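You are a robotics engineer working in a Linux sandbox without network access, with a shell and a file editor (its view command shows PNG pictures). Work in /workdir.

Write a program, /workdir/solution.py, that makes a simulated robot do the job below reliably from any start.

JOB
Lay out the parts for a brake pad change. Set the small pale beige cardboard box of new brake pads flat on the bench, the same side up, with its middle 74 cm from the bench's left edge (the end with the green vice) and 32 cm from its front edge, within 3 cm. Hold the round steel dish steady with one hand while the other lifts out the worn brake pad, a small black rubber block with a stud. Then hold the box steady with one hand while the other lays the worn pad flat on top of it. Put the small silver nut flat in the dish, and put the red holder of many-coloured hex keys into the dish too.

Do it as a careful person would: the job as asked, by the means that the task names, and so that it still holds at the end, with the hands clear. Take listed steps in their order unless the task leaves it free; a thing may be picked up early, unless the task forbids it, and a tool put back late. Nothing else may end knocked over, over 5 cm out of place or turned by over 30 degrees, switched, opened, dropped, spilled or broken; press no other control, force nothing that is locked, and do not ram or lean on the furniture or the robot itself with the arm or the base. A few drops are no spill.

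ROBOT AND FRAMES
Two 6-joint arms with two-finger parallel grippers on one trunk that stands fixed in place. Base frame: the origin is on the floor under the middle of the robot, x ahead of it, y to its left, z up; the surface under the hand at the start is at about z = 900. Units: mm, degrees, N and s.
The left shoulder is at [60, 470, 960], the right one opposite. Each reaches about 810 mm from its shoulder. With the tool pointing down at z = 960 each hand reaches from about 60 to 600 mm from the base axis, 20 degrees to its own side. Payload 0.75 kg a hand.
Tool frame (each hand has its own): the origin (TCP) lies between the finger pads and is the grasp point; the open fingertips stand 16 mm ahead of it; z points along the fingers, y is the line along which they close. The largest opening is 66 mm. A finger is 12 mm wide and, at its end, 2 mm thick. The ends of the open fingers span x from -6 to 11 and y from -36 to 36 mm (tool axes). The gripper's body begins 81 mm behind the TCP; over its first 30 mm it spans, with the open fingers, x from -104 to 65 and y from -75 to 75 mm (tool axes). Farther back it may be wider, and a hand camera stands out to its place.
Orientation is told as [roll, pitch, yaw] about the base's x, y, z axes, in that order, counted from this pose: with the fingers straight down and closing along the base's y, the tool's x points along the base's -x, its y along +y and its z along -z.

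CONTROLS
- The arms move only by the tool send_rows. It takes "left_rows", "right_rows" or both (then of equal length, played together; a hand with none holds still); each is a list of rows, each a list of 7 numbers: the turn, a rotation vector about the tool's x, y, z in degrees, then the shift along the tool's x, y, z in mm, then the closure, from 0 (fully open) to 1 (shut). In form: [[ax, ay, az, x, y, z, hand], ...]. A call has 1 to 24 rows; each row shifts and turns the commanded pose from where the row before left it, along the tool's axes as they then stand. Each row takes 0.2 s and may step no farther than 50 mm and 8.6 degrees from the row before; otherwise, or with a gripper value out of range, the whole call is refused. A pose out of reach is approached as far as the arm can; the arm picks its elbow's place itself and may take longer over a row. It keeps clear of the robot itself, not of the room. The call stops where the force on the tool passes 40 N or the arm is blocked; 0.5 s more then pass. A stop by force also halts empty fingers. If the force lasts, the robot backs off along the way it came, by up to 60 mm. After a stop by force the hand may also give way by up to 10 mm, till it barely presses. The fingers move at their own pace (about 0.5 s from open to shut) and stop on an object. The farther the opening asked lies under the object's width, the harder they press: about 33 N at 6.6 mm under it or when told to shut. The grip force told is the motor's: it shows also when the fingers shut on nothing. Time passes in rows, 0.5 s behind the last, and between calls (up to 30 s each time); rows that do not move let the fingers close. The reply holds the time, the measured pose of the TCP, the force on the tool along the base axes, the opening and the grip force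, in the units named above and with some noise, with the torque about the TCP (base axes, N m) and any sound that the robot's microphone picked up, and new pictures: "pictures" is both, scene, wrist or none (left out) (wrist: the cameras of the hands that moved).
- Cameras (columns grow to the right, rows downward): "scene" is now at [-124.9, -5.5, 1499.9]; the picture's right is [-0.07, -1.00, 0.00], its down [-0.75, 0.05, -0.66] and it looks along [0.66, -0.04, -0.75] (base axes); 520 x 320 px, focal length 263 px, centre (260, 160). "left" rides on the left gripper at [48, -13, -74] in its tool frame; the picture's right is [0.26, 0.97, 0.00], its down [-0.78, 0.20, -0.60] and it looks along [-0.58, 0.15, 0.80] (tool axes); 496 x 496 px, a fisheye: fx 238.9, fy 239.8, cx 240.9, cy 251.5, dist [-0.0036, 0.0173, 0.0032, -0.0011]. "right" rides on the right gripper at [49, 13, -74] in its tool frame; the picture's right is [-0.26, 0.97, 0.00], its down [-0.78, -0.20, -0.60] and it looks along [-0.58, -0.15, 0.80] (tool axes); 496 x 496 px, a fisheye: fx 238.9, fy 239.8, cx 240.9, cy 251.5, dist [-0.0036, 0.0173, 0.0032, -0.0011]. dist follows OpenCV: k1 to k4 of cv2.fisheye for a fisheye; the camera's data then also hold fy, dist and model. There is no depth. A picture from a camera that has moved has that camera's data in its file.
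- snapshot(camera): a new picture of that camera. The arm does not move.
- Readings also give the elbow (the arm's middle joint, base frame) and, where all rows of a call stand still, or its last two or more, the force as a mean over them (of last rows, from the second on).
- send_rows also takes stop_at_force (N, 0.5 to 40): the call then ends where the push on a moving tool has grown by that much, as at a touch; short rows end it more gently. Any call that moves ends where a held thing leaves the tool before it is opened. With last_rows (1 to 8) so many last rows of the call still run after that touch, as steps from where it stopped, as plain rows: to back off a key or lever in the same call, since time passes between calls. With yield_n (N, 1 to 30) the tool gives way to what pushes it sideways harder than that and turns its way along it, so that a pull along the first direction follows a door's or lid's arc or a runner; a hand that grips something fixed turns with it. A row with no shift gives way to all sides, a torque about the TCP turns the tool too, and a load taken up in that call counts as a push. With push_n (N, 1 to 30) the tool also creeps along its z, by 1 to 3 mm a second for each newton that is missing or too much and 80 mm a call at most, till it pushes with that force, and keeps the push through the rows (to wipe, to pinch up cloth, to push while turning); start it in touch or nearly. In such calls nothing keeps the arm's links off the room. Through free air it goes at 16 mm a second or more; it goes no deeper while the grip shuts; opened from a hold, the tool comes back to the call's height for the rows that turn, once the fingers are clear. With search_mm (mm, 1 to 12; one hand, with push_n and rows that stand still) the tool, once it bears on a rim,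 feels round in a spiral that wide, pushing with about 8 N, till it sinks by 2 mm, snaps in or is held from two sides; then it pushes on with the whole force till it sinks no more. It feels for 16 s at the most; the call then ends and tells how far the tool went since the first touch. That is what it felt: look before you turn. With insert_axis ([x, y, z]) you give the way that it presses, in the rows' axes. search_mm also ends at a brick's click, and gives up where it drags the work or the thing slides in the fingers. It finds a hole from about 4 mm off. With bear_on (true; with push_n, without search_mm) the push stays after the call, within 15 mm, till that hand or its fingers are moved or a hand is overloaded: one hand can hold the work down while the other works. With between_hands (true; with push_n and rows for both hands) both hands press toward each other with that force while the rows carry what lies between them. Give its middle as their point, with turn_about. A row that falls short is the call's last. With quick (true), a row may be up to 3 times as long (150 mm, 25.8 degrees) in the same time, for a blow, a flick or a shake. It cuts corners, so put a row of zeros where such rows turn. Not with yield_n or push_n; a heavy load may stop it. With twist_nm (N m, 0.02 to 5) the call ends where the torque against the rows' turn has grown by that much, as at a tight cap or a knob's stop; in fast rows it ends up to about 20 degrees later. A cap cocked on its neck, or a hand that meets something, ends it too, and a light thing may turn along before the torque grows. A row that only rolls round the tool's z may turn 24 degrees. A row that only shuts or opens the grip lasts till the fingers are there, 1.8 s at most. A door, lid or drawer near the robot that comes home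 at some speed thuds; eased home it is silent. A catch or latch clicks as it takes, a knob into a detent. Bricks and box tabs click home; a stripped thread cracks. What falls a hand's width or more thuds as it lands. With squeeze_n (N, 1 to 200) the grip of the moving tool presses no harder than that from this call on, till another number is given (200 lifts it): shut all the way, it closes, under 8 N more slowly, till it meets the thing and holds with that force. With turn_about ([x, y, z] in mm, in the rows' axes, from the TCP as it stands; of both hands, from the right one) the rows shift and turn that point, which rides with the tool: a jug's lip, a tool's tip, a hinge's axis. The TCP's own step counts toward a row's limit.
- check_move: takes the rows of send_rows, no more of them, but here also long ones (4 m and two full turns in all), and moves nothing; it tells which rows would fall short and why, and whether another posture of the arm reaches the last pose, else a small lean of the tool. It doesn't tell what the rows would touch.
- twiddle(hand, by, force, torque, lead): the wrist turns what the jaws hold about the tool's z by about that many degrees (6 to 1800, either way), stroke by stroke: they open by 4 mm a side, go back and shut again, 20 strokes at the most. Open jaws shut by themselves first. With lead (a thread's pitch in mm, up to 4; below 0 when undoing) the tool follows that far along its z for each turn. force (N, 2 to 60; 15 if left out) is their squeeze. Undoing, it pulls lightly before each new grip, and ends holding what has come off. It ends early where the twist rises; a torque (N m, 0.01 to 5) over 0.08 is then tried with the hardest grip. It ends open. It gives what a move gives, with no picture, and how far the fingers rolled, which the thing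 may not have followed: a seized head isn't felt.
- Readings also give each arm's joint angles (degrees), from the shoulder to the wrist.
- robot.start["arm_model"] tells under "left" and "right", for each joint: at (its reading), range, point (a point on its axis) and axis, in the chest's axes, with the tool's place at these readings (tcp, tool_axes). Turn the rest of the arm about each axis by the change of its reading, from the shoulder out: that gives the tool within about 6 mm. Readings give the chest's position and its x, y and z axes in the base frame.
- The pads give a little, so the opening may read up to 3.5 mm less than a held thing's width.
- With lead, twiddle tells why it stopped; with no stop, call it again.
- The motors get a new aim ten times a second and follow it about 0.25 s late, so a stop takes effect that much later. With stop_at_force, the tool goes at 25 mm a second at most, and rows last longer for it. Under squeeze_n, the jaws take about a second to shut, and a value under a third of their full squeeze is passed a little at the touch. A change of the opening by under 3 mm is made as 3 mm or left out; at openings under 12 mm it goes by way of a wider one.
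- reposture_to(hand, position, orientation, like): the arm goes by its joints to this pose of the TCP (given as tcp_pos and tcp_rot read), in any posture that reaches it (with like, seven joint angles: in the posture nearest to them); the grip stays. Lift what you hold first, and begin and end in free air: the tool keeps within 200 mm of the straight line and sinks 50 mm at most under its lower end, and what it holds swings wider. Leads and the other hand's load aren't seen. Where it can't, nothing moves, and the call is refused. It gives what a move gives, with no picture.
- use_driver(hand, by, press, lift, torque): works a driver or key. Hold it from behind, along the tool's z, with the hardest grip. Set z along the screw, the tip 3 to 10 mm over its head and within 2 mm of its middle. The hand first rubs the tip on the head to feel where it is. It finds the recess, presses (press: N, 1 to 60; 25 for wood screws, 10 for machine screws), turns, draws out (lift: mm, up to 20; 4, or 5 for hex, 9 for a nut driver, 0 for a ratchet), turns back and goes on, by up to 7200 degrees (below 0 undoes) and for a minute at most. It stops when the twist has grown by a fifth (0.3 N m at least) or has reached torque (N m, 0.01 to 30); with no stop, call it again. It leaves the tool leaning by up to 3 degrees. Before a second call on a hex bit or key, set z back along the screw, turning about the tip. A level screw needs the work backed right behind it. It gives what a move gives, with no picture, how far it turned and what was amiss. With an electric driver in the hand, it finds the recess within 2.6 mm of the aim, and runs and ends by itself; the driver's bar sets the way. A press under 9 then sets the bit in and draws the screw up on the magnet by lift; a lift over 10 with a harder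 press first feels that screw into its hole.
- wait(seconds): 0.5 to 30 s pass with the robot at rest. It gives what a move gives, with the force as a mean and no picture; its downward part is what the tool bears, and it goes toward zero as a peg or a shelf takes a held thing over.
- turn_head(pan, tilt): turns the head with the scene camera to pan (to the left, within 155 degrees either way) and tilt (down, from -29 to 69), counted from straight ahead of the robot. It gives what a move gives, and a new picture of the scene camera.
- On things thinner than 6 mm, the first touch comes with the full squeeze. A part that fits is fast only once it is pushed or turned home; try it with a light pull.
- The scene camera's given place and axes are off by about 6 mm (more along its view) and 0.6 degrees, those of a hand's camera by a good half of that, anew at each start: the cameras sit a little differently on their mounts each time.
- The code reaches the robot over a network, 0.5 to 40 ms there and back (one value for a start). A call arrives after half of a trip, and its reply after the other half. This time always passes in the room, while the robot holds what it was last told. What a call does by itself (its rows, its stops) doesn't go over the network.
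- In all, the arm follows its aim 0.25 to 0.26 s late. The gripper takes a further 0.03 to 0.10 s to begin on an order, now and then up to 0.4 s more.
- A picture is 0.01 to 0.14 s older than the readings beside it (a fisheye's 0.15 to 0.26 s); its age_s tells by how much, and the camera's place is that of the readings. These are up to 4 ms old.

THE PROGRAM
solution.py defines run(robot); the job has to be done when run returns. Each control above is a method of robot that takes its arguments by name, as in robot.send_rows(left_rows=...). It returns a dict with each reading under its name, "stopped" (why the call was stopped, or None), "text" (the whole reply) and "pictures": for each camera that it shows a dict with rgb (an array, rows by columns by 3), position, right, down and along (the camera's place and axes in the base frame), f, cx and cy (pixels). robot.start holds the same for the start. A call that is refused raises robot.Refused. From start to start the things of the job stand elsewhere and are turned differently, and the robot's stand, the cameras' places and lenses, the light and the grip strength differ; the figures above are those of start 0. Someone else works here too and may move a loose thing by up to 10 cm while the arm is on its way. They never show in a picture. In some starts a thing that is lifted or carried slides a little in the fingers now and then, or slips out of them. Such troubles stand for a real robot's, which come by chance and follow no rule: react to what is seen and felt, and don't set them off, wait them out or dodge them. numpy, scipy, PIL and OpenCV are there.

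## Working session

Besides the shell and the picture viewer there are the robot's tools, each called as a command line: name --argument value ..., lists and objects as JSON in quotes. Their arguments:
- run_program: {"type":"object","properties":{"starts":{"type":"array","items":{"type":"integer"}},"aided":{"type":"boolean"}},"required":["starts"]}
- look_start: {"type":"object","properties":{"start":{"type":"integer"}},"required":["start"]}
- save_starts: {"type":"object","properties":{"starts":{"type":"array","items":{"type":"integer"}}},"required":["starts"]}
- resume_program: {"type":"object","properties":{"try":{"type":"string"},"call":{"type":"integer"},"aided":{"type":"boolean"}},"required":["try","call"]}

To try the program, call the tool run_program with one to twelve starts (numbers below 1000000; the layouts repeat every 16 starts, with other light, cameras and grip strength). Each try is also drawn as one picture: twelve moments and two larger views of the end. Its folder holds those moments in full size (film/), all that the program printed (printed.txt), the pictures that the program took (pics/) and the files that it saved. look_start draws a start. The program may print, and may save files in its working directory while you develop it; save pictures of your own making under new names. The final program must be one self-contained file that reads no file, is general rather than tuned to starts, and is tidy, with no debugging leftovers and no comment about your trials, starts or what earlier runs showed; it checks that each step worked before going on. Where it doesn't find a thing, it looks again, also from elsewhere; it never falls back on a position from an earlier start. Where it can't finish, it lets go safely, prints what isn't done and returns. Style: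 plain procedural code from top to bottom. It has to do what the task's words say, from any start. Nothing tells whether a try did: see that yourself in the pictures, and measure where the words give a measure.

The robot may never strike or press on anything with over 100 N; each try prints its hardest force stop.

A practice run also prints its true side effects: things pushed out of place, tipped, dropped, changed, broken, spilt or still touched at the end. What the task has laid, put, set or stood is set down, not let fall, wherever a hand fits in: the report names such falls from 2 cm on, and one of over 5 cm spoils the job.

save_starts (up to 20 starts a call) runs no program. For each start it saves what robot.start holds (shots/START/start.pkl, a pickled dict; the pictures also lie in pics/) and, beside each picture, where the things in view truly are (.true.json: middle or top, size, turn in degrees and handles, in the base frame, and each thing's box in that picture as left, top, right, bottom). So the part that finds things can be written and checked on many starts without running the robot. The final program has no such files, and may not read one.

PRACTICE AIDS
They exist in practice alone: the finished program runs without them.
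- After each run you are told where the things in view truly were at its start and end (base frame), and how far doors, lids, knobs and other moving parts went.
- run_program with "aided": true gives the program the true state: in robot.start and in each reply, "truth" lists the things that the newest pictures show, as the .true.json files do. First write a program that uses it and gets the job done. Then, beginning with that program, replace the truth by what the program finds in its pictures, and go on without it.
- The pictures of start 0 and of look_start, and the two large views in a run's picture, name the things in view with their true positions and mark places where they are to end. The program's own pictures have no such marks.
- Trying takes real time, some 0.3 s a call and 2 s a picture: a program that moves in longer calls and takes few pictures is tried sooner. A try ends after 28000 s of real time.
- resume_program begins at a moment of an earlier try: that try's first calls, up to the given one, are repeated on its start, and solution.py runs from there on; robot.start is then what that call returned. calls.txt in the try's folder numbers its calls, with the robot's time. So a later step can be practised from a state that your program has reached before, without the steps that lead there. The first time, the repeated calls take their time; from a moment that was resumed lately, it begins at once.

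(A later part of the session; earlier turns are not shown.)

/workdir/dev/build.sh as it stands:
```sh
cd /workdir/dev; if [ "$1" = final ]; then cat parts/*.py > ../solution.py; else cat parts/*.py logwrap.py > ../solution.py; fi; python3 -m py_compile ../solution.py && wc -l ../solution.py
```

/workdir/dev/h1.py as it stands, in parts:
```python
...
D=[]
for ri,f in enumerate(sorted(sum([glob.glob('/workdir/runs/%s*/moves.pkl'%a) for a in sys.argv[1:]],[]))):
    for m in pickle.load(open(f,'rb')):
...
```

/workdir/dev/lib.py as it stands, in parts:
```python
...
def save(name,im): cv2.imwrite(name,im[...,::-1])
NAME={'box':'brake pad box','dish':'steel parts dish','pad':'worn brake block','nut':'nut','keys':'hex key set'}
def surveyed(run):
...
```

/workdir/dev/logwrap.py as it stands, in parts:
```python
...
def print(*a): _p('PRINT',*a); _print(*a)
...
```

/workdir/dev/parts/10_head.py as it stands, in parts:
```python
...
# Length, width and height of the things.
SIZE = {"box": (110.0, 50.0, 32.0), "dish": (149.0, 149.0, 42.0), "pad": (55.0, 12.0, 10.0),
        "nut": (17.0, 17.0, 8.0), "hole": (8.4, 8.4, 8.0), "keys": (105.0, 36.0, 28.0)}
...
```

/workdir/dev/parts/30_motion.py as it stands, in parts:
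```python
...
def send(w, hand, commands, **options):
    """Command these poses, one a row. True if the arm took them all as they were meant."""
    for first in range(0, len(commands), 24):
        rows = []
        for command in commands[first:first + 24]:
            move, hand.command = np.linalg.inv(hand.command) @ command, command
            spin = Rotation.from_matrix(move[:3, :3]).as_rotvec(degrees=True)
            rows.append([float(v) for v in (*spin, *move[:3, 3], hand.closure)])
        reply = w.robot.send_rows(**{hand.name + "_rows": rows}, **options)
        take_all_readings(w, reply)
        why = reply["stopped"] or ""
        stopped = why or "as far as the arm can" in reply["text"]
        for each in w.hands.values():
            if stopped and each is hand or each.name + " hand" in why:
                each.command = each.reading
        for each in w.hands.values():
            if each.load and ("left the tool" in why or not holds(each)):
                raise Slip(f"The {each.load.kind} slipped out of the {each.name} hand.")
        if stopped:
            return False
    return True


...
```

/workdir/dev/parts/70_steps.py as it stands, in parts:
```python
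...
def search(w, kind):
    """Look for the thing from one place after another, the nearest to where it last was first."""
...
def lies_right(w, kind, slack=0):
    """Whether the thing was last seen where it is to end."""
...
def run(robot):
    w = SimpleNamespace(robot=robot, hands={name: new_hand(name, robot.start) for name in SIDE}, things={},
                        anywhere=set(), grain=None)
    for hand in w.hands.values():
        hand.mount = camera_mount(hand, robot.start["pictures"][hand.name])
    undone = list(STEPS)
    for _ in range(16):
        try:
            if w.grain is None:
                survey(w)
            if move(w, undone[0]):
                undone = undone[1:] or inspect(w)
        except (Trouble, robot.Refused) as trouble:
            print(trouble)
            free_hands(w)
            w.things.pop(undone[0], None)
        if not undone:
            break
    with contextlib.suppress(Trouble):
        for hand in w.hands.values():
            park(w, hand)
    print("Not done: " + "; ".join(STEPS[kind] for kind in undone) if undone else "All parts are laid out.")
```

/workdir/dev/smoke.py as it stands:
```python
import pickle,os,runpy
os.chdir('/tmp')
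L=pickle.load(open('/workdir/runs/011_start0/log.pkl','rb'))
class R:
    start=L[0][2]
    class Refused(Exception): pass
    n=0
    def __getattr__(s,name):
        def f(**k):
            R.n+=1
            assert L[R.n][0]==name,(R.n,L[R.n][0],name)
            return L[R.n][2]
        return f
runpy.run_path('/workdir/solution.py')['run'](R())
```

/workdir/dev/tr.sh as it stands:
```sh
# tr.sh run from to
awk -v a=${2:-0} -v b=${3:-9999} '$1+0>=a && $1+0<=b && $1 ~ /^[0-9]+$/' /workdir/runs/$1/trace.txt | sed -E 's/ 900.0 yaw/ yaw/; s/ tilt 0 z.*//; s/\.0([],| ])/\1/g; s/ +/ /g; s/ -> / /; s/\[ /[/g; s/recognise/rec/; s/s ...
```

```bash
cd /workdir/dev; sed -i 's/"pad": (55.0, 12.0, 10.0)/"pad": (50.5, 11.0, 10.0)/' parts/10_head.py; sh build.sh; python3 smoke.py | tail -1; cat > sm.py <<'E'
# summary of runs: sm.py prefix
import sys,glob,re,pickle,numpy as np
NAME={'box':'brake pad box','dish':'steel parts dish','pad':'worn brake block','nut':'nut','keys':'hex key set'}
for d in sorted(sum([glob.glob('/workdir/runs/%s*'%a) for a in sys.argv[1:]],[]),key=lambda s:(s[:18],int(s.split('start')[1]))):
    T=open(d+'/trace.txt').read().split('\n'); print('==',d[14:],T[-2].split()[0],'calls')
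    for l in T:
        l=re.sub(' +',' ',l.replace(' -> ',' ').replace(' 900.0 yaw',' yaw'))
        m=re.search(r'recognise (-?[\d.]+) (\w+)',l)
        if re.search(r'PRINT|!!|FAILED|close_in False|search|Traceback',l) and 'All parts' not in l and 'left the tool' not in l or re.search(r'inspect \[.+\]|lies_right.*False',l) or (re.search(r'find (box|keys|pad|nut|dish)',l) and (int(l.split()[0])>27 and not 'dish' in l or int(l.split()[0])<=27 and 'None' in l)): print('  ',l[:125])
E
```

```text
1437 ../solution.py
CRASH AssertionError((37, 'wait', 'send_rows'))
```

run_program --starts '[3,4,6,7,8,9,10,11]' --aided true

```text
start 3: the program ran to its end; ended at 453 s after 221 calls; force stops 0; side effects: none; picture: runs/015_start3/film.png
truly, at the start (base frame, mm): brake pad box middle [433.0, 306.0, 916.0], turned -90.0 degrees; service bench top top [680.0, -100.0, 900.0], turned -90.0 degrees; steel parts dish middle [420.0, -20.0, 921.0], turned -90.0 degrees; worn brake block middle [430.0, -20.0, 919.0], turned -90.0 degrees; nut middle [294.0, 96.0, 904.0], turned 53.0 degrees; hex key set middle [510.0, -130.0, 914.0], turned 0.0 degrees
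truly, at the end (base frame, mm): brake pad box middle [549.0, 65.0, 916.0], turned -93.0 degrees; service bench top top [680.0, -100.0, 900.0], turned -90.0 degrees; steel parts dish middle [417.0, -21.0, 921.0], turned -93.0 degrees; worn brake block middle [553.0, 41.0, 937.0], turned -128.0 degrees; nut middle [440.0, -57.0, 918.0], turned 60.0 degrees; hex key set middle [418.0, -20.0, 928.0], turned 0.0 degrees; sponge middle [350.0, -500.0, 916.0]; bolt middle [350.0, -600.0, 909.0], turned -90.0 degrees; inflator chuck middle [577.0, -385.0, 911.0], turned 90.0 degrees; small sprocket middle [580.0, 430.0, 901.0], turned -90.0 degrees; axle nut spanner middle [573.0, -514.0, 903.0], turned -28.0 degrees; large sprocket middle [600.0, 540.0, 901.0], turned -90.0 degrees; gauge zero key middle [675.0, -427.0, 1087.0], slid to -0.0 (shut 0.0, open 2.0); inflator hose middle [655.0, -285.0, 907.0]; bearing block middle [690.0, 540.0, 928.0], turned -90.0 degrees; chain guard plate middle [570.0, -741.0, 906.0], turned -90.0 degrees
truly, parts that move: gauge zero key slides from 0 (shut) to 2 (open) mm: -0 at the start, -0 to -0 on the way, -0 at the end; vice jaw slides from 0 (shut) to 70 (open) mm: 44 at the start, 44 to 44 on the way, 44 at the end; cleaner time dial turns from -50 (shut) to 50 (open) degrees: -50 at the start, -50 to -50 on the way, -50 at the end; cleaner lid turns from 0 (shut) to 100 (open) degrees: -0 at the start, -0 to -0 on the way, -0 at the end; cleaner start key slides from 0 (shut) to 2 (open) mm: -0 at the start, -0 to -0 on the way, -0 at the end; inflator start key slides from 0 (shut) to 2 (open) mm: -0 at the start, -0 to -0 on the way, -0 at the end; inflator minus key slides from 0 (shut) to 2 (open) mm: -0 at the start, -0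 to -0 on the way, -0 at the end; inflator plus key slides from 0 (shut) to 2 (open) mm: -0 at the start, -0 to -0 on the way, -0 at the end
The keys slipped out of the right hand.
All parts are laid out.

start 4: the program ran to its end; ended at 423 s after 196 calls; force stops 4, the hardest at 40 N; side effects: none; picture: runs/015_start4/film.png
truly, at the start (base frame, mm): brake pad box middle [486.0, 219.0, 916.0], turned -90.0 degrees; service bench top top [680.0, -100.0, 900.0], turned -90.0 degrees; steel parts dish middle [420.0, -20.0, 921.0], turned -90.0 degrees; worn brake block middle [430.0, -20.0, 919.0], turned -90.0 degrees; nut middle [312.0, 210.0, 904.0], turned 53.0 degrees; hex key set middle [510.0, -174.0, 914.0], turned -65.0 degrees; small sprocket middle [580.0, 430.0, 901.0], turned -90.0 degrees; sponge middle [350.0, -500.0, 916.0]
truly, at the end (base frame, mm): brake pad box middle [556.0, 58.0, 916.0], turned -80.0 degrees; service bench top top [680.0, -100.0, 900.0], turned -90.0 degrees; steel parts dish middle [420.0, -20.0, 921.0], turned -90.0 degrees; worn brake block middle [567.0, 42.0, 937.0], turned -121.0 degrees; nut middle [442.0, -57.0, 918.0], turned 59.0 degrees; hex key set middle [423.0, -18.0, 928.0], turned -156.0 degrees; sponge middle [350.0, -500.0, 916.0]; bolt middle [350.0, -600.0, 909.0], turned -90.0 degrees; inflator chuck middle [577.0, -386.0, 911.0], turned 90.0 degrees; small sprocket middle [580.0, 430.0, 901.0], turned -90.0 degrees; axle nut spanner middle [573.0, -514.0, 903.0], turned -28.0 degrees; gauge zero key middle [675.0, -427.0, 1087.0], slid to -0.0 (shut 0.0, open 2.0); large sprocket middle [600.0, 540.0, 901.0], turned -90.0 degrees; inflator hose middle [655.0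, -285.0, 907.0]; bearing block middle [690.0, 540.0, 928.0], turned -90.0 degrees
truly, parts that move: gauge zero key slides from 0 (shut) to 2 (open) mm: -0 at the start, -0 to -0 on the way, -0 at the end; vice jaw slides from 0 (shut) to 70 (open) mm: 44 at the start, 44 to 44 on the way, 44 at the end; cleaner time dial turns from -50 (shut) to 50 (open) degrees: -50 at the start, -50 to -50 on the way, -50 at the end; cleaner start key slides from 0 (shut) to 2 (open) mm: -0 at the start, -0 to -0 on the way, -0 at the end; inflator start key slides from 0 (shut) to 2 (open) mm: -0 at the start, -0 to -0 on the way, -0 at the end; inflator minus key slides from 0 (shut) to 2 (open) mm: -0 at the start, -0 to -0 on the way, -0 at the end; inflator plus key slides from 0 (shut) to 2 (open) mm: -0 at the start, -0 to -0 on the way, -0 at the end; spare drill battery release button slides from 0 (shut) to 3 (open) mm: -0 at the start, -0 to -0 on the way, -0 at the end
The right arm is held up.
All parts are laid out.

start 6: the program ran to its end; ended at 344 s after 161 calls; force stops 0; side effects: none; picture: runs/015_start6/film.png
truly, at the start (base frame, mm): brake pad box middle [414.0, 165.0, 916.0], turned -90.0 degrees; service bench top top [680.0, -100.0, 900.0], turned -90.0 degrees; steel parts dish middle [420.0, -20.0, 921.0], turned -90.0 degrees; worn brake block middle [430.0, -20.0, 919.0], turned -90.0 degrees; nut middle [311.0, 150.0, 904.0], turned 141.0 degrees; hex key set middle [495.0, -208.0, 914.0], turned -16.0 degrees; sponge middle [350.0, -500.0, 916.0]
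truly, at the end (base frame, mm): brake pad box middle [554.0, 59.0, 916.0], turned -83.0 degrees; service bench top top [680.0, -100.0, 900.0], turned -90.0 degrees; steel parts dish middle [423.0, -19.0, 921.0], turned -88.0 degrees; worn brake block middle [564.0, 39.0, 937.0], turned -121.0 degrees; nut middle [443.0, -56.0, 918.0], turned 121.0 degrees; hex key set middle [422.0, -18.0, 928.0], turned 10.0 degrees; sponge middle [350.0, -500.0, 916.0]; bolt middle [350.0, -600.0, 909.0], turned -90.0 degrees; inflator chuck middle [577.0, -385.0, 911.0], turned 90.0 degrees; small sprocket middle [580.0, 430.0, 901.0], turned -90.0 degrees; axle nut spanner middle [573.0, -514.0, 903.0], turned -28.0 degrees; gauge zero key middle [675.0, -427.0, 1087.0], slid to -0.0 (shut 0.0, open 2.0); large sprocket middle [600.0, 540.0, 901.0], turned -90.0 degrees; inflator hose middle [655.0, -285.0, 907.0]; bearing block middle [690.0, 540.0, 928.0], turned -90.0 degrees
truly, parts that move: gauge zero key slides from 0 (shut) to 2 (open) mm: -0 at the start, -0 to -0 on the way, -0 at the end; vice jaw slides from 0 (shut) to 70 (open) mm: 44 at the start, 44 to 44 on the way, 44 at the end; cleaner time dial turns from -50 (shut) to 50 (open) degrees: -50 at the start, -50 to -50 on the way, -50 at the end; cleaner start key slides from 0 (shut) to 2 (open) mm: -0 at the start, -0 to -0 on the way, -0 at the end; inflator start key slides from 0 (shut) to 2 (open) mm: -0 at the start, -0 to -0 on the way, -0 at the end; inflator plus key slides from 0 (shut) to 2 (open) mm: -0 at the start, -0 to -0 on the way, -0 at the end; inflator minus key slides from 0 (shut) to 2 (open) mm: -0 at the start, -0 to -0 on the way, -0 at the end; spare drill battery release button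 slides from 0 (shut) to 3 (open) mm: -0 at the start, -0 to -0 on the way, -0 at the end
All parts are laid out.

start 7: the program ran to its end; ended at 408 s after 189 calls; force stops 0; side effects: none; picture: runs/015_start7/film.png
truly, at the start (base frame, mm): brake pad box middle [418.0, 176.0, 916.0], turned -90.0 degrees; service bench top top [680.0, -100.0, 900.0], turned -90.0 degrees; steel parts dish middle [420.0, -20.0, 921.0], turned -90.0 degrees; worn brake block middle [430.0, -20.0, 919.0], turned -90.0 degrees; nut middle [368.0, 80.0, 904.0], turned 116.0 degrees; hex key set middle [511.0, -218.0, 914.0], turned 58.0 degrees
truly, at the end (base frame, mm): brake pad box middle [557.0, 65.0, 916.0], turned -80.0 degrees; service bench top top [680.0, -100.0, 900.0], turned -90.0 degrees; steel parts dish middle [425.0, -21.0, 921.0], turned -85.0 degrees; worn brake block middle [570.0, 45.0, 937.0], turned -113.0 degrees; nut middle [443.0, -54.0, 918.0], turned 101.0 degrees; hex key set middle [420.0, -21.0, 928.0], turned 10.0 degrees; sponge middle [350.0, -500.0, 916.0]; bolt middle [350.0, -600.0, 909.0], turned -90.0 degrees; inflator chuck middle [577.0, -385.0, 911.0], turned 90.0 degrees; small sprocket middle [580.0, 430.0, 901.0], turned -90.0 degrees; axle nut spanner middle [573.0, -514.0, 903.0], turned -28.0 degrees; gauge zero key middle [675.0, -427.0, 1087.0], slid to -0.0 (shut 0.0, open 2.0); large sprocket middle [600.0, 540.0, 901.0], turned -90.0 degrees; inflator hose middle [655.0, -285.0, 907.0]; bearing block middle [690.0, 540.0, 928.0], turned -90.0 degrees; chain guard plate middle [570.0, -741.0, 906.0], turned -90.0 degrees
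truly, parts that move: vice jaw slides from 0 (shut) to 70 (open) mm: 44 at the start, 44 to 44 on the way, 44 at the end; cleaner time dial turns from -50 (shut) to 50 (open) degrees: -50 at the start, -50 to -50 on the way, -50 at the end; cleaner lid turns from 0 (shut) to 100 (open) degrees: -0 at the start, -0 to -0 on the way, -0 at the end; cleaner start key slides from 0 (shut) to 2 (open) mm: -0 at the start, -0 to -0 on the way, -0 at the end; gauge zero key slides from 0 (shut) to 2 (open) mm: -0 at the start, -0 to -0 on the way, -0 at the end; inflator start key slides from 0 (shut) to 2 (open) mm: -0 at the start, -0 to -0 on the way, -0 at the end; inflator plus key slides from 0 (shut) to 2 (open) mm: -0 at the start, -0 to -0 on the way, -0 at the end; inflator minus key slides from 0 (shut) to 2 (open) mm: -0 at the start, -0 to -0 on the way, -0 at the end
All parts are laid out.

start 8: the program ran to its end; ended at 410 s after 191 calls; force stops 0; side effects: none; picture: runs/015_start8/film.png
truly, at the start (base frame, mm): brake pad box middle [482.0, 218.0, 916.0], turned -90.0 degrees; service bench top top [680.0, -200.0, 900.0], turned -90.0 degrees; steel parts dish middle [420.0, -120.0, 921.0], turned -90.0 degrees; worn brake block middle [430.0, -120.0, 919.0], turned -90.0 degrees; nut middle [382.0, 19.0, 904.0], turned 32.0 degrees; hex key set middle [543.0, -199.0, 914.0], turned -99.0 degrees
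truly, at the end (base frame, mm): brake pad box middle [560.0, -37.0, 916.0], turned -51.0 degrees; service bench top top [680.0, -200.0, 900.0], turned -90.0 degrees; steel parts dish middle [415.0, -121.0, 921.0], turned -92.0 degrees; worn brake block middle [579.0, -49.0, 937.0], turned -106.0 degrees; nut middle [398.0, -87.0, 918.0], turned 118.0 degrees; hex key set middle [420.0, -120.0, 928.0], turned -136.0 degrees; sponge middle [350.0, -600.0, 916.0]; bolt middle [350.0, -700.0, 909.0], turned -90.0 degrees; inflator chuck middle [577.0, -485.0, 911.0], turned 90.0 degrees; small sprocket middle [580.0, 330.0, 901.0], turned -90.0 degrees; large sprocket middle [600.0, 440.0, 901.0], turned -90.0 degrees; axle nut spanner middle [573.0, -614.0, 903.0], turned -28.0 degrees; gauge zero key middle [675.0, -527.0, 1087.0], slid to -0.0 (shut 0.0, open 2.0); inflator hose middle [655.0, -385.0, 907.0]; bearing block middle [690.0, 440.0, 928.0], turned -90.0 degrees
truly, parts that move: vice jaw slides from 0 (shut) to 70 (open) mm: 44 at the start, 44 to 44 on the way, 44 at the end; vice handle turns from 0 (shut) to 6300 (open) degrees: 3960 at the start, 3960 to 3960 on the way, 3960 at the end; cleaner time dial turns from -50 (shut) to 50 (open) degrees: -50 at the start, -50 to -50 on the way, -50 at the end; cleaner lid turns from 0 (shut) to 100 (open) degrees: -0 at the start, -0 to -0 on the way, -0 at the end; cleaner start key slides from 0 (shut) to 2 (open) mm: -0 at the start, -0 to -0 on the way, -0 at the end; inflator start key slides from 0 (shut) to 2 (open) mm: -0 at the start, -0 to -0 on the way, -0 at the end; inflator plus key slides from 0 (shut) to 2 (open) mm: -0 at the start, -0 to -0 on the way, -0 at the end; inflator minus key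 slides from 0 (shut) to 2 (open) mm: -0 at the start, -0 to -0 on the way, -0 at the end
All parts are laid out.

start 9: the program ran to its end; ended at 359 s after 166 calls; force stops 0; side effects: none; picture: runs/015_start9/film.png
truly, at the start (base frame, mm): brake pad box middle [411.0, 129.0, 916.0], turned -90.0 degrees; service bench top top [680.0, -100.0, 900.0], turned -90.0 degrees; steel parts dish middle [420.0, -20.0, 921.0], turned -90.0 degrees; worn brake block middle [430.0, -20.0, 919.0], turned -90.0 degrees; nut middle [337.0, 190.0, 904.0], turned -145.0 degrees; hex key set middle [501.0, -251.0, 914.0], turned 131.0 degrees; sponge middle [350.0, -500.0, 916.0]
truly, at the end (base frame, mm): brake pad box middle [556.0, 57.0, 916.0], turned -80.0 degrees; service bench top top [680.0, -100.0, 900.0], turned -90.0 degrees; steel parts dish middle [419.0, -21.0, 921.0], turned -91.0 degrees; worn brake block middle [568.0, 38.0, 937.0], turned -120.0 degrees; nut middle [441.0, -53.0, 918.0], turned -161.0 degrees; hex key set middle [419.0, -20.0, 928.0], turned -170.0 degrees; sponge middle [350.0, -500.0, 916.0]; bolt middle [350.0, -600.0, 909.0], turned -90.0 degrees; small sprocket middle [580.0, 430.0, 901.0], turned -90.0 degrees; inflator chuck middle [577.0, -386.0, 911.0], turned 90.0 degrees; axle nut spanner middle [573.0, -514.0, 903.0], turned -28.0 degrees; large sprocket middle [600.0, 540.0, 901.0], turned -90.0 degrees; gauge zero key middle [675.0, -427.0, 1087.0], slid to -0.0 (shut 0.0, open 2.0); inflator hose middle [655.0, -285.0, 907.0]; bearing block middle [690.0, 540.0, 928.0], turned -90.0 degrees
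truly, parts that move: gauge zero key slides from 0 (shut) to 2 (open) mm: -0 at the start, -0 to -0 on the way, -0 at the end; vice jaw slides from 0 (shut) to 70 (open) mm: 44 at the start, 44 to 44 on the way, 44 at the end; cleaner time dial turns from -50 (shut) to 50 (open) degrees: -50 at the start, -50 to -50 on the way, -50 at the end; cleaner start key slides from 0 (shut) to 2 (open) mm: -0 at the start, -0 to -0 on the way, -0 at the end; inflator start key slides from 0 (shut) to 2 (open) mm: -0 at the start, -0 to -0 on the way, -0 at the end; inflator minus key slides from 0 (shut) to 2 (open) mm: -0 at the start, -0 to -0 on the way, -0 at the end; inflator plus key slides from 0 (shut) to 2 (open) mm: -0 at the start, -0 to -0 on the way, -0 at the end; spare drill battery release button slides from 0 (shut) to 3 (open) mm: -0 at the start, -0 to -0 on the way, -0 at the end
All parts are laid out.

start 10: the program ran to its end; ended at 490 s after 230 calls; force stops 1, the hardest at 40 N; side effects: none; picture: runs/015_start10/film.png
truly, at the start (base frame, mm): brake pad box middle [400.0, 173.0, 916.0], turned -90.0 degrees; service bench top top [680.0, -100.0, 900.0], turned -90.0 degrees; steel parts dish middle [420.0, -20.0, 921.0], turned -90.0 degrees; worn brake block middle [430.0, -20.0, 919.0], turned -90.0 degrees; nut middle [458.0, 145.0, 904.0], turned -141.0 degrees; hex key set middle [508.0, -210.0, 914.0], turned 99.0 degrees; small sprocket middle [580.0, 430.0, 901.0], turned -90.0 degrees
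truly, at the end (base frame, mm): brake pad box middle [557.0, 62.0, 916.0], turned -75.0 degrees; service bench top top [680.0, -100.0, 900.0], turned -90.0 degrees; steel parts dish middle [424.0, -22.0, 921.0], turned -86.0 degrees; worn brake block middle [570.0, 38.0, 937.0], turned -119.0 degrees; nut middle [445.0, -56.0, 918.0], turned -159.0 degrees; hex key set middle [423.0, -21.0, 928.0], turned 5.0 degrees; sponge middle [350.0, -500.0, 916.0]; bolt middle [350.0, -600.0, 909.0], turned -90.0 degrees; inflator chuck middle [577.0, -385.0, 911.0], turned 90.0 degrees; small sprocket middle [580.0, 430.0, 901.0], turned -90.0 degrees; axle nut spanner middle [573.0, -514.0, 903.0], turned -28.0 degrees; gauge zero key middle [675.0, -427.0, 1087.0], slid to -0.0 (shut 0.0, open 2.0); large sprocket middle [600.0, 540.0, 901.0], turned -90.0 degrees; inflator hose middle [655.0, -285.0, 907.0]; bearing block middle [690.0, 540.0, 928.0], turned -90.0 degrees; chain guard plate middle [570.0, -741.0, 906.0], turned -90.0 degrees
truly, parts that move: gauge zero key slides from 0 (shut) to 2 (open) mm: -0 at the start, -0 to -0 on the way, -0 at the end; vice jaw slides from 0 (shut) to 70 (open) mm: 44 at the start, 44 to 44 on the way, 44 at the end; cleaner time dial turns from -50 (shut) to 50 (open) degrees: -50 at the start, -50 to -50 on the way, -50 at the end; cleaner start key slides from 0 (shut) to 2 (open) mm: -0 at the start, -0 to -0 on the way, -0 at the end; inflator plus key slides from 0 (shut) to 2 (open) mm: -0 at the start, -0 to -0 on the way, -0 at the end; inflator start key slides from 0 (shut) to 2 (open) mm: -0 at the start, -0 to -0 on the way, -0 at the end; inflator minus key slides from 0 (shut) to 2 (open) mm: -0 at the start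, -0 to -0 on the way, -0 at the end; spare drill battery release button slides from 0 (shut) to 3 (open) mm: -0 at the start, -0 to -0 on the way, -0 at the end
All parts are laid out.

start 11: the program ran to its end; ended at 349 s after 164 calls; force stops 0; side effects: none; picture: runs/015_start11/film.png
truly, at the start (base frame, mm): brake pad box middle [486.0, 216.0, 916.0], turned -90.0 degrees; service bench top top [680.0, -100.0, 900.0], turned -90.0 degrees; steel parts dish middle [420.0, -20.0, 921.0], turned -90.0 degrees; worn brake block middle [430.0, -20.0, 919.0], turned -90.0 degrees; nut middle [340.0, 190.0, 904.0], turned 170.0 degrees; hex key set middle [510.0, -130.0, 914.0], turned 0.0 degrees; large sprocket middle [600.0, 540.0, 901.0], turned -90.0 degrees
truly, at the end (base frame, mm): brake pad box middle [559.0, 56.0, 916.0], turned -80.0 degrees; service bench top top [680.0, -100.0, 900.0], turned -90.0 degrees; steel parts dish middle [417.0, -21.0, 921.0], turned -93.0 degrees; worn brake block middle [567.0, 37.0, 937.0], turned -121.0 degrees; nut middle [442.0, -56.0, 918.0], turned -158.0 degrees; hex key set middle [419.0, -20.0, 928.0], turned 0.0 degrees; sponge middle [350.0, -500.0, 916.0]; bolt middle [350.0, -600.0, 909.0], turned -90.0 degrees; inflator chuck middle [577.0, -386.0, 911.0], turned 90.0 degrees; small sprocket middle [580.0, 430.0, 901.0], turned -90.0 degrees; axle nut spanner middle [573.0, -514.0, 903.0], turned -28.0 degrees; large sprocket middle [600.0, 540.0, 901.0], turned -90.0 degrees; gauge zero key middle [675.0, -427.0, 1087.0], slid to -0.0 (shut 0.0, open 2.0); inflator hose middle [655.0, -285.0, 907.0]; bearing block middle [690.0, 540.0, 928.0], turned -90.0 degrees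; chain guard plate middle [570.0, -741.0, 906.0], turned -90.0 degrees
truly, parts that move: gauge zero key slides from 0 (shut) to 2 (open) mm: -0 at the start, -0 to -0 on the way, -0 at the end; vice jaw slides from 0 (shut) to 70 (open) mm: 44 at the start, 44 to 44 on the way, 44 at the end; vice handle turns from 0 (shut) to 6300 (open) degrees: 3960 at the start, 3960 to 3960 on the way, 3960 at the end; cleaner time dial turns from -50 (shut) to 50 (open) degrees: -50 at the start, -50 to -50 on the way, -50 at the end; cleaner lid turns from 0 (shut) to 100 (open) degrees: -0 at the start, -0 to -0 on the way, -0 at the end; cleaner start key slides from 0 (shut) to 2 (open) mm: -0 at the start, -0 to -0 on the way, -0 at the end; inflator start key slides from 0 (shut) to 2 (open) mm: -0 at the start, -0 to -0 on the way, -0 at the end; inflator plus key slides from 0 (shut) to 2 (open) mm: -0 at the start, -0 to -0 on the way, -0 at the end
All parts are laid out.
```

```bash
cd /workdir/dev; ls; python3 sm.py 015 2>&1 | head -150
```

```text
a1.py
a2.py
a3.py
a4.py
a5.py
a6.py
a7.py
a8.py
a9.py
b1.py
b2.py
base.py
build.sh
c1.py
c2.py
c3.py
c4.py
c5.py
d1.py
d2.py
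e1.py
e2.py
e3.py
e4.py
e5.py
ed.py
f1.py
f2.py
f3.py
g1.py
g2.py
g3.py
g4.py
g5.py
g6.py
h1.py
h2.py
hull.npz
i1.py
j1.py
j2.py
j3.py
j4.py
j5.py
lib.py
logwrap.py
mont.py
parts
parts_v12
runfind.sh
sm.py
smoke.py
tr.sh
vis0.py
vis1.py
== 015_start3 221 calls
    85 find box [96. 96. 62.] box 562.3 -14.5 yaw 105.9 | true [558.0, -15.0] yaw -74.0 tilt 0 z [900.0, 932.0] 
    85 close_in False 
    150 PRINT The keys slipped out of the right hand.
    155 lies_right ('keys', False) 
    155 lies_right ('keys', False) 
    185 find keys [59. 24. 19.] keys 420.7 -19.0 914.0 yaw 1.3 | true [418.0, -20.0] yaw 0.0 tilt 0 z [914.0, 942.0] 
    185 lies_right ('box', False) 
    185 inspect ['box'] (4s)
    185 lies_right ('box', False) 
    219 find keys [55. 28. 27.] keys 420.0 -23.8 914.0 yaw -3.8 | true [418.0, -20.0] yaw 0.0 tilt 0 z [914.0, 942.0] 
    219 find pad [98. 85. 63.] pad 548.3 46.9 932.0 yaw 52.4 | true [553.0, 41.0] yaw -128.0 tilt 0 z [932.0, 942.0] (3s)
    219 find nut [47. 47. 42.] None 
== 015_start4 196 calls
    133 find keys [56. 26. 22.] keys 510.4 -171.8 yaw 115.3 | true [510.0, -174.0] yaw -65.0 tilt 0 z [900.0, 928.0] 
    148 !! STOP send_rows stopped in row 5 (right hand): the force on the tool passed its limit at 40 N (the readings are from a
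    150 !! STOP send_rows stopped in row 4 (right hand): the force on the tool passed its limit at 40 N (the readings are from a
    151 !! STOP send_rows stopped in row 4 (right hand): the force on the tool passed its limit at 40 N (the readings are from a
    151 PRINT The right arm is held up.
    152 !! STOP send_rows stopped in row 5 (right hand): the force on the tool passed its limit at 40 N (the readings are from a
    154 search keys
    158 find keys [44. 39. 28.] None (3s)
    163 find keys [86. 42. 32.] keys 513.3 -83.7 yaw 76.3 | true [514.0, -82.0] yaw -105.0 tilt 0 z [900.0, 928.0] (3s)
    163 lies_right ('keys', False) 
    194 find keys [67. 34. 34.] keys 420.6 -19.2 914.0 yaw 24.8 | true [423.0, -18.0] yaw -156.0 tilt 0 z [914.0, 942.0] (3s)
== 015_start6 161 calls
== 015_start7 189 calls
    64 close_in False 
    121 find box [59. 59. 40.] box 569.0 64.4 yaw 98.4 | true [556.0, 64.0] yaw -80.0 tilt 0 z [900.0, 932.0] 
    130 find pad [96. 54. 50.] pad 561.5 44.2 932.0 yaw 67.2 | true [570.0, 45.0] yaw -113.0 tilt 0 z [932.0, 942.0] (3s)
    187 find keys [70. 43. 28.] keys 418.9 -22.4 914.0 yaw 11.1 | true [420.0, -21.0] yaw 10.0 tilt 0 z [914.0, 942.0] 
    187 find pad [95. 64. 57.] pad 561.3 45.9 932.0 yaw 67.4 | true [570.0, 45.0] yaw -113.0 tilt 0 z [932.0, 942.0] (3s)
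    187 find nut [41. 34. 33.] None 
== 015_start8 191 calls
    71 find pad [97. 97. 97.] pad 379.4 -118.7 914.0 yaw 83.2 | true [398.0, -122.0] yaw -98.0 tilt 2 z [914.0, 926.0] 
    71 close_in False 
    189 find keys [67. 56. 56.] keys 416.2 -119.1 914.0 yaw 45.2 | true [420.0, -120.0] yaw -136.0 tilt 0 z [914.0, 942.0] 
== 015_start9 166 calls
    164 find nut [46. 46. 46.] None (3s)
== 015_start10 230 calls
    34 find box [98. 62. 50.] box 357.1 123.7 yaw 89.9 | true [360.0, 124.0] yaw -90.0 tilt 0 z [900.0, 932.0] 
    34 close_in False (4s)
    41 find box [65. 65. 38.] box 356.7 122.9 yaw 89.9 | true [360.0, 124.0] yaw -90.0 tilt 0 z [900.0, 932.0] 
    74 find pad [89. 88. 88.] pad 410.3 -17.8 914.0 yaw 80.2 | true [421.0, -21.0] yaw -99.0 tilt 2 z [914.0, 927.0] 
    74 close_in False 
    90 find pad [95. 94. 94.] pad 419.0 -20.1 914.0 yaw 89.7 | true [430.0, -22.0] yaw -89.0 tilt 3 z [914.0, 928.0] (4s)
    90 close_in False (4s)
    106 close_in False 
    153 !! STOP send_rows stopped in row 5 (right hand): the force on the tool passed its limit at 40 N (the readings are from a
    228 find nut [40. 39. 39.] None 
== 015_start11 164 calls
    162 find keys [54. 35. 29.] keys 419.5 -22.6 914.0 yaw -2.1 | true [419.0, -20.0] yaw 0.0 tilt 0 z [914.0, 942.0] 
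    162 find nut [30. 30. 30.] None 
```

```bash
cd /workdir/dev; wc -l parts/*; cat parts/10_head.py parts/20_geom.py parts/30_motion.py
```

```text
   89 parts/10_head.py
   81 parts/20_geom.py
  124 parts/30_motion.py
  239 parts/40_vision.py
  271 parts/50_find.py
  218 parts/60_plan.py
  324 parts/70_steps.py
 1346 total
"""Lay out the parts for a brake pad change.

The bench's grain is mapped first. Every picture of a hand camera is matched
against that map, which tells where the hand truly is, and shapes of known size
are fitted to the pictures to tell where the parts are.

Units are mm and degrees, poses are 4 x 4 matrices in the base frame, and `w`
holds all that is known about the robot and the bench.
"""
import contextlib
import functools
import itertools
import math
from types import SimpleNamespace

import cv2
import numpy as np
from scipy.ndimage import map_coordinates
from scipy.optimize import least_squares, minimize
from scipy.spatial import ConvexHull, cKDTree
from scipy.spatial.transform import Rotation

STEPS = {"box": "setting the box in its place", "pad": "laying the worn pad on the box",
         "nut": "putting the nut in the dish", "keys": "putting the hex keys in the dish"}
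KINDS = ("dish", "box", "keys", "pad", "nut")
BASE_FOR = {"pad": "box", "nut": "dish", "keys": "dish"}

GOAL_FROM_LEFT, GOAL_FROM_FRONT = 740.0, 305.0
BENCH_Z = 900.0
MAP_CORNER, MAP_SHAPE, MAP_STEP = np.array([150.0, -690.0]), (420, 1120), 1.5

WORK_DEPTH = 690.0

# Length, width and height of the things.
SIZE = {"box": (110.0, 50.0, 32.0), "dish": (149.0, 149.0, 42.0), "pad": (50.5, 11.0, 10.0),
        "nut": (17.0, 17.0, 8.0), "hole": (8.4, 8.4, 8.0), "keys": (105.0, 36.0, 28.0)}
ROUND = ("dish", "nut", "hole")
DISH_FLOOR, DISH_FLOOR_RADIUS = 14.0, 60.0
# The levels above the bench on which each may lie, and how well its silhouette has to stand out.
LEVELS = {"box": [0], "dish": [0], "pad": [14, 0, 32], "nut": [0, 14], "keys": [0, 14]}
BASE_AT = {14: "dish", 32: "box"}
EDGE_TINTS = (0.2, 0.06, 0.1)
LEAST_LIKENESS = {"box": 0.55, "dish": 0.76, "pad": 0.7, "nut": 0.6, "keys": 0.45}
SURE_LIKENESS = {"box": 0.65, "dish": 0.76, "pad": 0.75, "nut": 0.6, "keys": 0.6}

# How each is taken: the fingertips' height above its underside, the squeeze (N), and the openings,
# the tilts of the hand and the distances from its middle that will do.
GRIP = {"box": (11.0, 20, (66,), range(15, 50, 5), (0, 10, 20)),
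        "pad": (0.5, 200, (30, 22), range(2, 45, 3), (14, -22)),
        "nut": (0.3, 200, (36, 28), range(0, 45, 10), (0,)),
        "keys": (9.0, 200, (58,), range(0, 40, 5), (0, 8))}

RELEASE_GAP, CARRY_HEIGHT, CARRY_GAP, TRAVEL_Z = 16.0, 18.0, 15.0, 1005.0

# Fingertip places, azimuths and tilts from which the hands survey the bench and search it.
SURVEY = {"left": [((400, 620, 1110), 0, 0), ((410, 380, 1100), 0, 0), ((380, 180, 1100), -20, 0),
                   ((400, 100, 1100), -45, 25)],
          "right": [((410, -380, 1100), 0, 0), ((380, -180, 1100), 20, 0), ((400, -100, 1100), 45, 25)]}
SEARCH_POSTS = [(x, y, 35, tilt) for x, y, tilt in ((330, 40, 15), (330, 190, 0), (330, 340, 0), (450, 60, 30),
                                                    (470, 190, 15), (470, 340, 0))]

# The arms and their grippers.
SHOULDER = {"left": np.array([60.0, 470.0, 960.0]), "right": np.array([60.0, -470.0, 960.0])}
SIDE = {"left": 1, "right": -1}
UPPER_ARM, FOREARM, WRIST_TO_TCP = 305.8, 300.0, 199.7
FULL_OPENING = 66.0
TIP = np.array([3.4, 0.0, 16.0])
# Corners of one finger, counted from its gripping face, and the edges of its tip when fully open.
FINGER = np.array([(x, y, z) for xs, ys, z in (((-1, 8), (0, 4.6), 16), ((-28, 32), (0, 30), -45))
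                   for x in xs for y in ys])
FINGERTIP_EDGES = np.array([[(7.9, 37.6, 16), (12.7, 46.1, -6)], [(-1.1, 33, 16), (7.9, 33, 16)],
                            [(-9.1, 35.1, -6), (-1.1, 33, 16)]])
# The x, y and z ranges of the gripper's carriage, rail, body, two cameras and wrist.
GRIPPER_BLOCKS = [((-22, 22), (-45, 45), (-72, -50)), ((-25, 25), (-76, 76), (-97, -72)),
                  ((-60, 25), (-24, 24), (-135, -97)), ((40, 65), (-23, 23), (-95, -70)),
                  ((-112, -60), (-22, 22), (-135, -98)), ((-33, 33), (-33, 33), (-230, -135))]
LONGEST_STRETCH = 596.0
# How far each joint trails its command when driven up (1) and down (-1), and the shoulder's share per 100 mm of reach.
LAG = {1: np.array([0.2, 1.5, 0.3, 0.1, 0.1, 0.1]), -1: np.array([-0.2, -0.5, -0.5, -0.1, -0.4, -0.1])}
LAG_BY_REACH = {1: 0.48, -1: 0.14}
LEAST_MOVE = np.array([0.08, 0.2, 0.15, 0.3, 0.2, 0.3])


class Trouble(Exception):
    """A step did not work out; the text says why."""


class Slip(Trouble):
    """The load has left the fingers."""


# ---------------------------------------------------------------- poses

def pose(axes, place):
    T = np.eye(4)
    T[:3, :3], T[:3, 3] = axes, place
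    return T


def turn(order, *angles):
    return Rotation.from_euler(order, angles[0] if len(angles) == 1 else angles, degrees=True).as_matrix()


def apply(T, points):
    return np.asarray(points, float) @ T[:3, :3].T + T[:3, 3]


def shifted(T, by):
    return pose(T[:3, :3], T[:3, 3] + by)


def raised(T, by):
    return shifted(T, [0, 0, by])


def wrap(angle, period=360.0):
    return (angle + period / 2) % period - period / 2


def heading(angle):
    return np.array([math.cos(math.radians(angle)), math.sin(math.radians(angle)), 0.0])


def bearing(start, end):
    return math.degrees(math.atan2(end[1] - start[1], end[0] - start[0]))


def apart(a, b):
    return math.hypot(a[0] - b[0], a[1] - b[1])


def angle_between(A, B):
    return math.degrees(Rotation.from_matrix(A[:3, :3].T @ B[:3, :3]).magnitude())


def between(A, B, step, turn_step):
    """Poses on the straight way from A (left out) to B."""
    spin = Rotation.from_matrix(A[:3, :3].T @ B[:3, :3]).as_rotvec()
    way = B[:3, 3] - A[:3, 3]
    n = max(1, math.ceil(np.linalg.norm(way) / step), math.ceil(angle_between(A, B) / turn_step))
    return [pose(A[:3, :3] @ Rotation.from_rotvec(spin * k / n).as_matrix(), A[:3, 3] + way * k / n)
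            for k in range(1, n + 1)]


def hand_pose(tip, azimuth=0.0, tilt=0.0, roll=0.0):
    """The tool with its fingertips at `tip`, tilted from straight down toward `azimuth`."""
    axes = turn("ZY", azimuth, -tilt) @ np.diag([-1.0, 1.0, -1.0]) @ turn("z", roll)
    return pose(axes, np.asarray(tip, float) - axes @ TIP)


def stretch(name, T):
    """Distance from the shoulder to the wrist."""
    return np.linalg.norm(T[:3, 3] - WRIST_TO_TCP * T[:3, 2] - SHOULDER[name])


def joints(name, T):
    """Base, shoulder, elbow and the three wrist angles that give the pose T."""
    x, y, z = T[:3, 3] - WRIST_TO_TCP * T[:3, 2] - SHOULDER[name]
    far = min(math.hypot(x, y, z), UPPER_ARM + FOREARM - 3)
    base, rise = math.degrees(math.atan2(y, x)), math.degrees(math.atan2(z, math.hypot(x, y)))
    upper = rise + math.degrees(math.acos((UPPER_ARM**2 + far**2 - FOREARM**2) / (2 * UPPER_ARM * far)))
    lower = rise - math.degrees(math.acos((FOREARM**2 + far**2 - UPPER_ARM**2) / (2 * FOREARM * far)))
    wrist = Rotation.from_matrix(turn("ZY", base, 90 - lower).T @ T[:3, :3]).as_euler("ZYZ", degrees=True)
    return np.array([base, upper, upper - lower, *wrist])


def from_joints(name, q):
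    upper, lower = turn("ZY", q[0], 90 - q[1]), turn("ZY", q[0], 90 - q[1] + q[2])
    axes = lower @ turn("ZYZ", *q[3:])
    return pose(axes, SHOULDER[name] + UPPER_ARM * upper[:, 2] + FOREARM * lower[:, 2] + WRIST_TO_TCP * axes[:, 2])


# ---------------------------------------------------------------- moving the arms

def new_hand(name, reply):
    """`grip` is the plan by which the hand holds something, and `load` the same if it has lifted it."""
    hand = SimpleNamespace(name=name, closure=0.0, lag=dict(LAG), off_axes=np.eye(3), off_place=np.zeros(3),
                           grip=None, load=None)
    take_readings(hand, reply)
    hand.command = hand.reading
    return hand


def take_readings(hand, reply):
    axes = turn("xyz", *reply[hand.name + "_tcp_rot"]) @ np.diag([-1.0, 1.0, -1.0])
    hand.reading = pose(axes, reply[hand.name + "_tcp_pos"])
    hand.width, hand.elbow = reply[hand.name + "_width"], np.array(reply[hand.name + "_elbow"])


def take_all_readings(w, reply):
    for hand in w.hands.values():
        take_readings(hand, reply)


def true_pose(hand):
    return pose(hand.reading[:3, :3] @ hand.off_axes, hand.reading[:3, 3] + hand.off_place)


def as_read(hand, T):
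    """What the readings will say when the tool truly is at T."""
    return pose(T[:3, :3] @ hand.off_axes.T, T[:3, 3] - hand.off_place)


def holds(hand):
    """Whether the fingers are as far apart as the gripped thing is wide."""
    kind = hand.grip.kind
    return 1.5 < hand.width < 8 if kind == "dish" else -5 < hand.width - SIZE[kind][1] < 4


def send(w, hand, commands, **options):
    """Command these poses, one a row. True if the arm took them all as they were meant."""
    for first in range(0, len(commands), 24):
        rows = []
        for command in commands[first:first + 24]:
            move, hand.command = np.linalg.inv(hand.command) @ command, command
            spin = Rotation.from_matrix(move[:3, :3]).as_rotvec(degrees=True)
            rows.append([float(v) for v in (*spin, *move[:3, 3], hand.closure)])
        reply = w.robot.send_rows(**{hand.name + "_rows": rows}, **options)
        take_all_readings(w, reply)
        why = reply["stopped"] or ""
        stopped = why or "as far as the arm can" in reply["text"]
        for each in w.hands.values():
            if stopped and each is hand or each.name + " hand" in why:
                each.command = each.reading
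        for each in w.hands.values():
            if each.load and ("left the tool" in why or not holds(each)):
                raise Slip(f"The {each.load.kind} slipped out of the {each.name} hand.")
        if stopped:
            return False
    return True


def sag(q, way):
    """The part of the joints' lag that comes with the arm's reach."""
    reach = UPPER_ARM * math.cos(math.radians(q[1])) + FOREARM * math.cos(math.radians(q[1] - q[2]))
    return np.array([0, LAG_BY_REACH[way] * (reach - 450) / 100, 0, 0, 0, 0])


def drive(w, hand, path, step=25.0, touching=False):
    """Move through the poses of `path`, leading each joint by its lag.

    In free air the lags are learnt anew from where the arm came to rest.
    """
    q = turned_at = joints(hand.name, hand.reading)
    lag = wrap(joints(hand.name, hand.command) - q)
    sense = np.zeros(6)
    commands, last = [hand.command], hand.reading
    for goal in path:
        for last in between(last, as_read(hand, goal), step, max(1.5, step / 5)):
            ahead = joints(hand.name, last)
            moves = abs(wrap(ahead - turned_at)) > LEAST_MOVE
            sense = np.where(moves, np.sign(wrap(ahead - turned_at)), sense)
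            turned_at = np.where(moves, ahead, turned_at)
            for way in LAG:
                lag = np.where(sense == way, hand.lag[way] + sag(ahead, way), lag)
            if len(commands) == 1:
                commands += between(commands[-1], from_joints(hand.name, q + lag), 45, 8)
            commands += between(commands[-1], from_joints(hand.name, ahead + lag), 45, 8)
    done = send(w, hand, commands[1:] + commands[-1:] * 3)
    if done and not touching:
        now = joints(hand.name, hand.reading)
        for way, old in hand.lag.items():
            lag = np.clip(wrap(joints(hand.name, hand.command) - now) - sag(now, way), LAG[-1] - 0.9, LAG[1] + 0.9)
            stuck = abs(wrap(now - q)) < 0.15
            learnt = np.where(stuck, old + way * np.clip(way * (lag - old), 0, 0.4), 0.4 * old + 0.6 * lag)
            hand.lag[way] = np.where(sense == way, learnt, old)
    return done


def miss(hand, T):
    """How far the fingertips are from their place in the pose T."""
    return apply(true_pose(hand), TIP) - apply(T, TIP)


def settle(w, hand, T, slack=0.0):
    """Go to T and correct till the fingertips are there. False if something holds them off."""
    stops = 0
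    for attempt in range(6):
        off, allowed = miss(hand, T), 1.5 + slack + 0.2 * attempt
        there = math.hypot(*off[:2]) < allowed and abs(off[2]) < allowed + 1
        if there and angle_between(true_pose(hand), T) < 2 + slack or stops == 2:
            break
        stops += not drive(w, hand, [T], 8)
    if np.linalg.norm(miss(hand, T)) < 6 + slack:
        return True
    hand.lag = dict(LAG)
    return False


def set_opening(w, hand, width, squeeze=200):
    closure = float(np.clip(1 - width / FULL_OPENING, 0, 1))
    if closure != hand.closure or closure == 1:
        hand.closure = closure
        send(w, hand, [hand.command] * 3, squeeze_n=squeeze)
```

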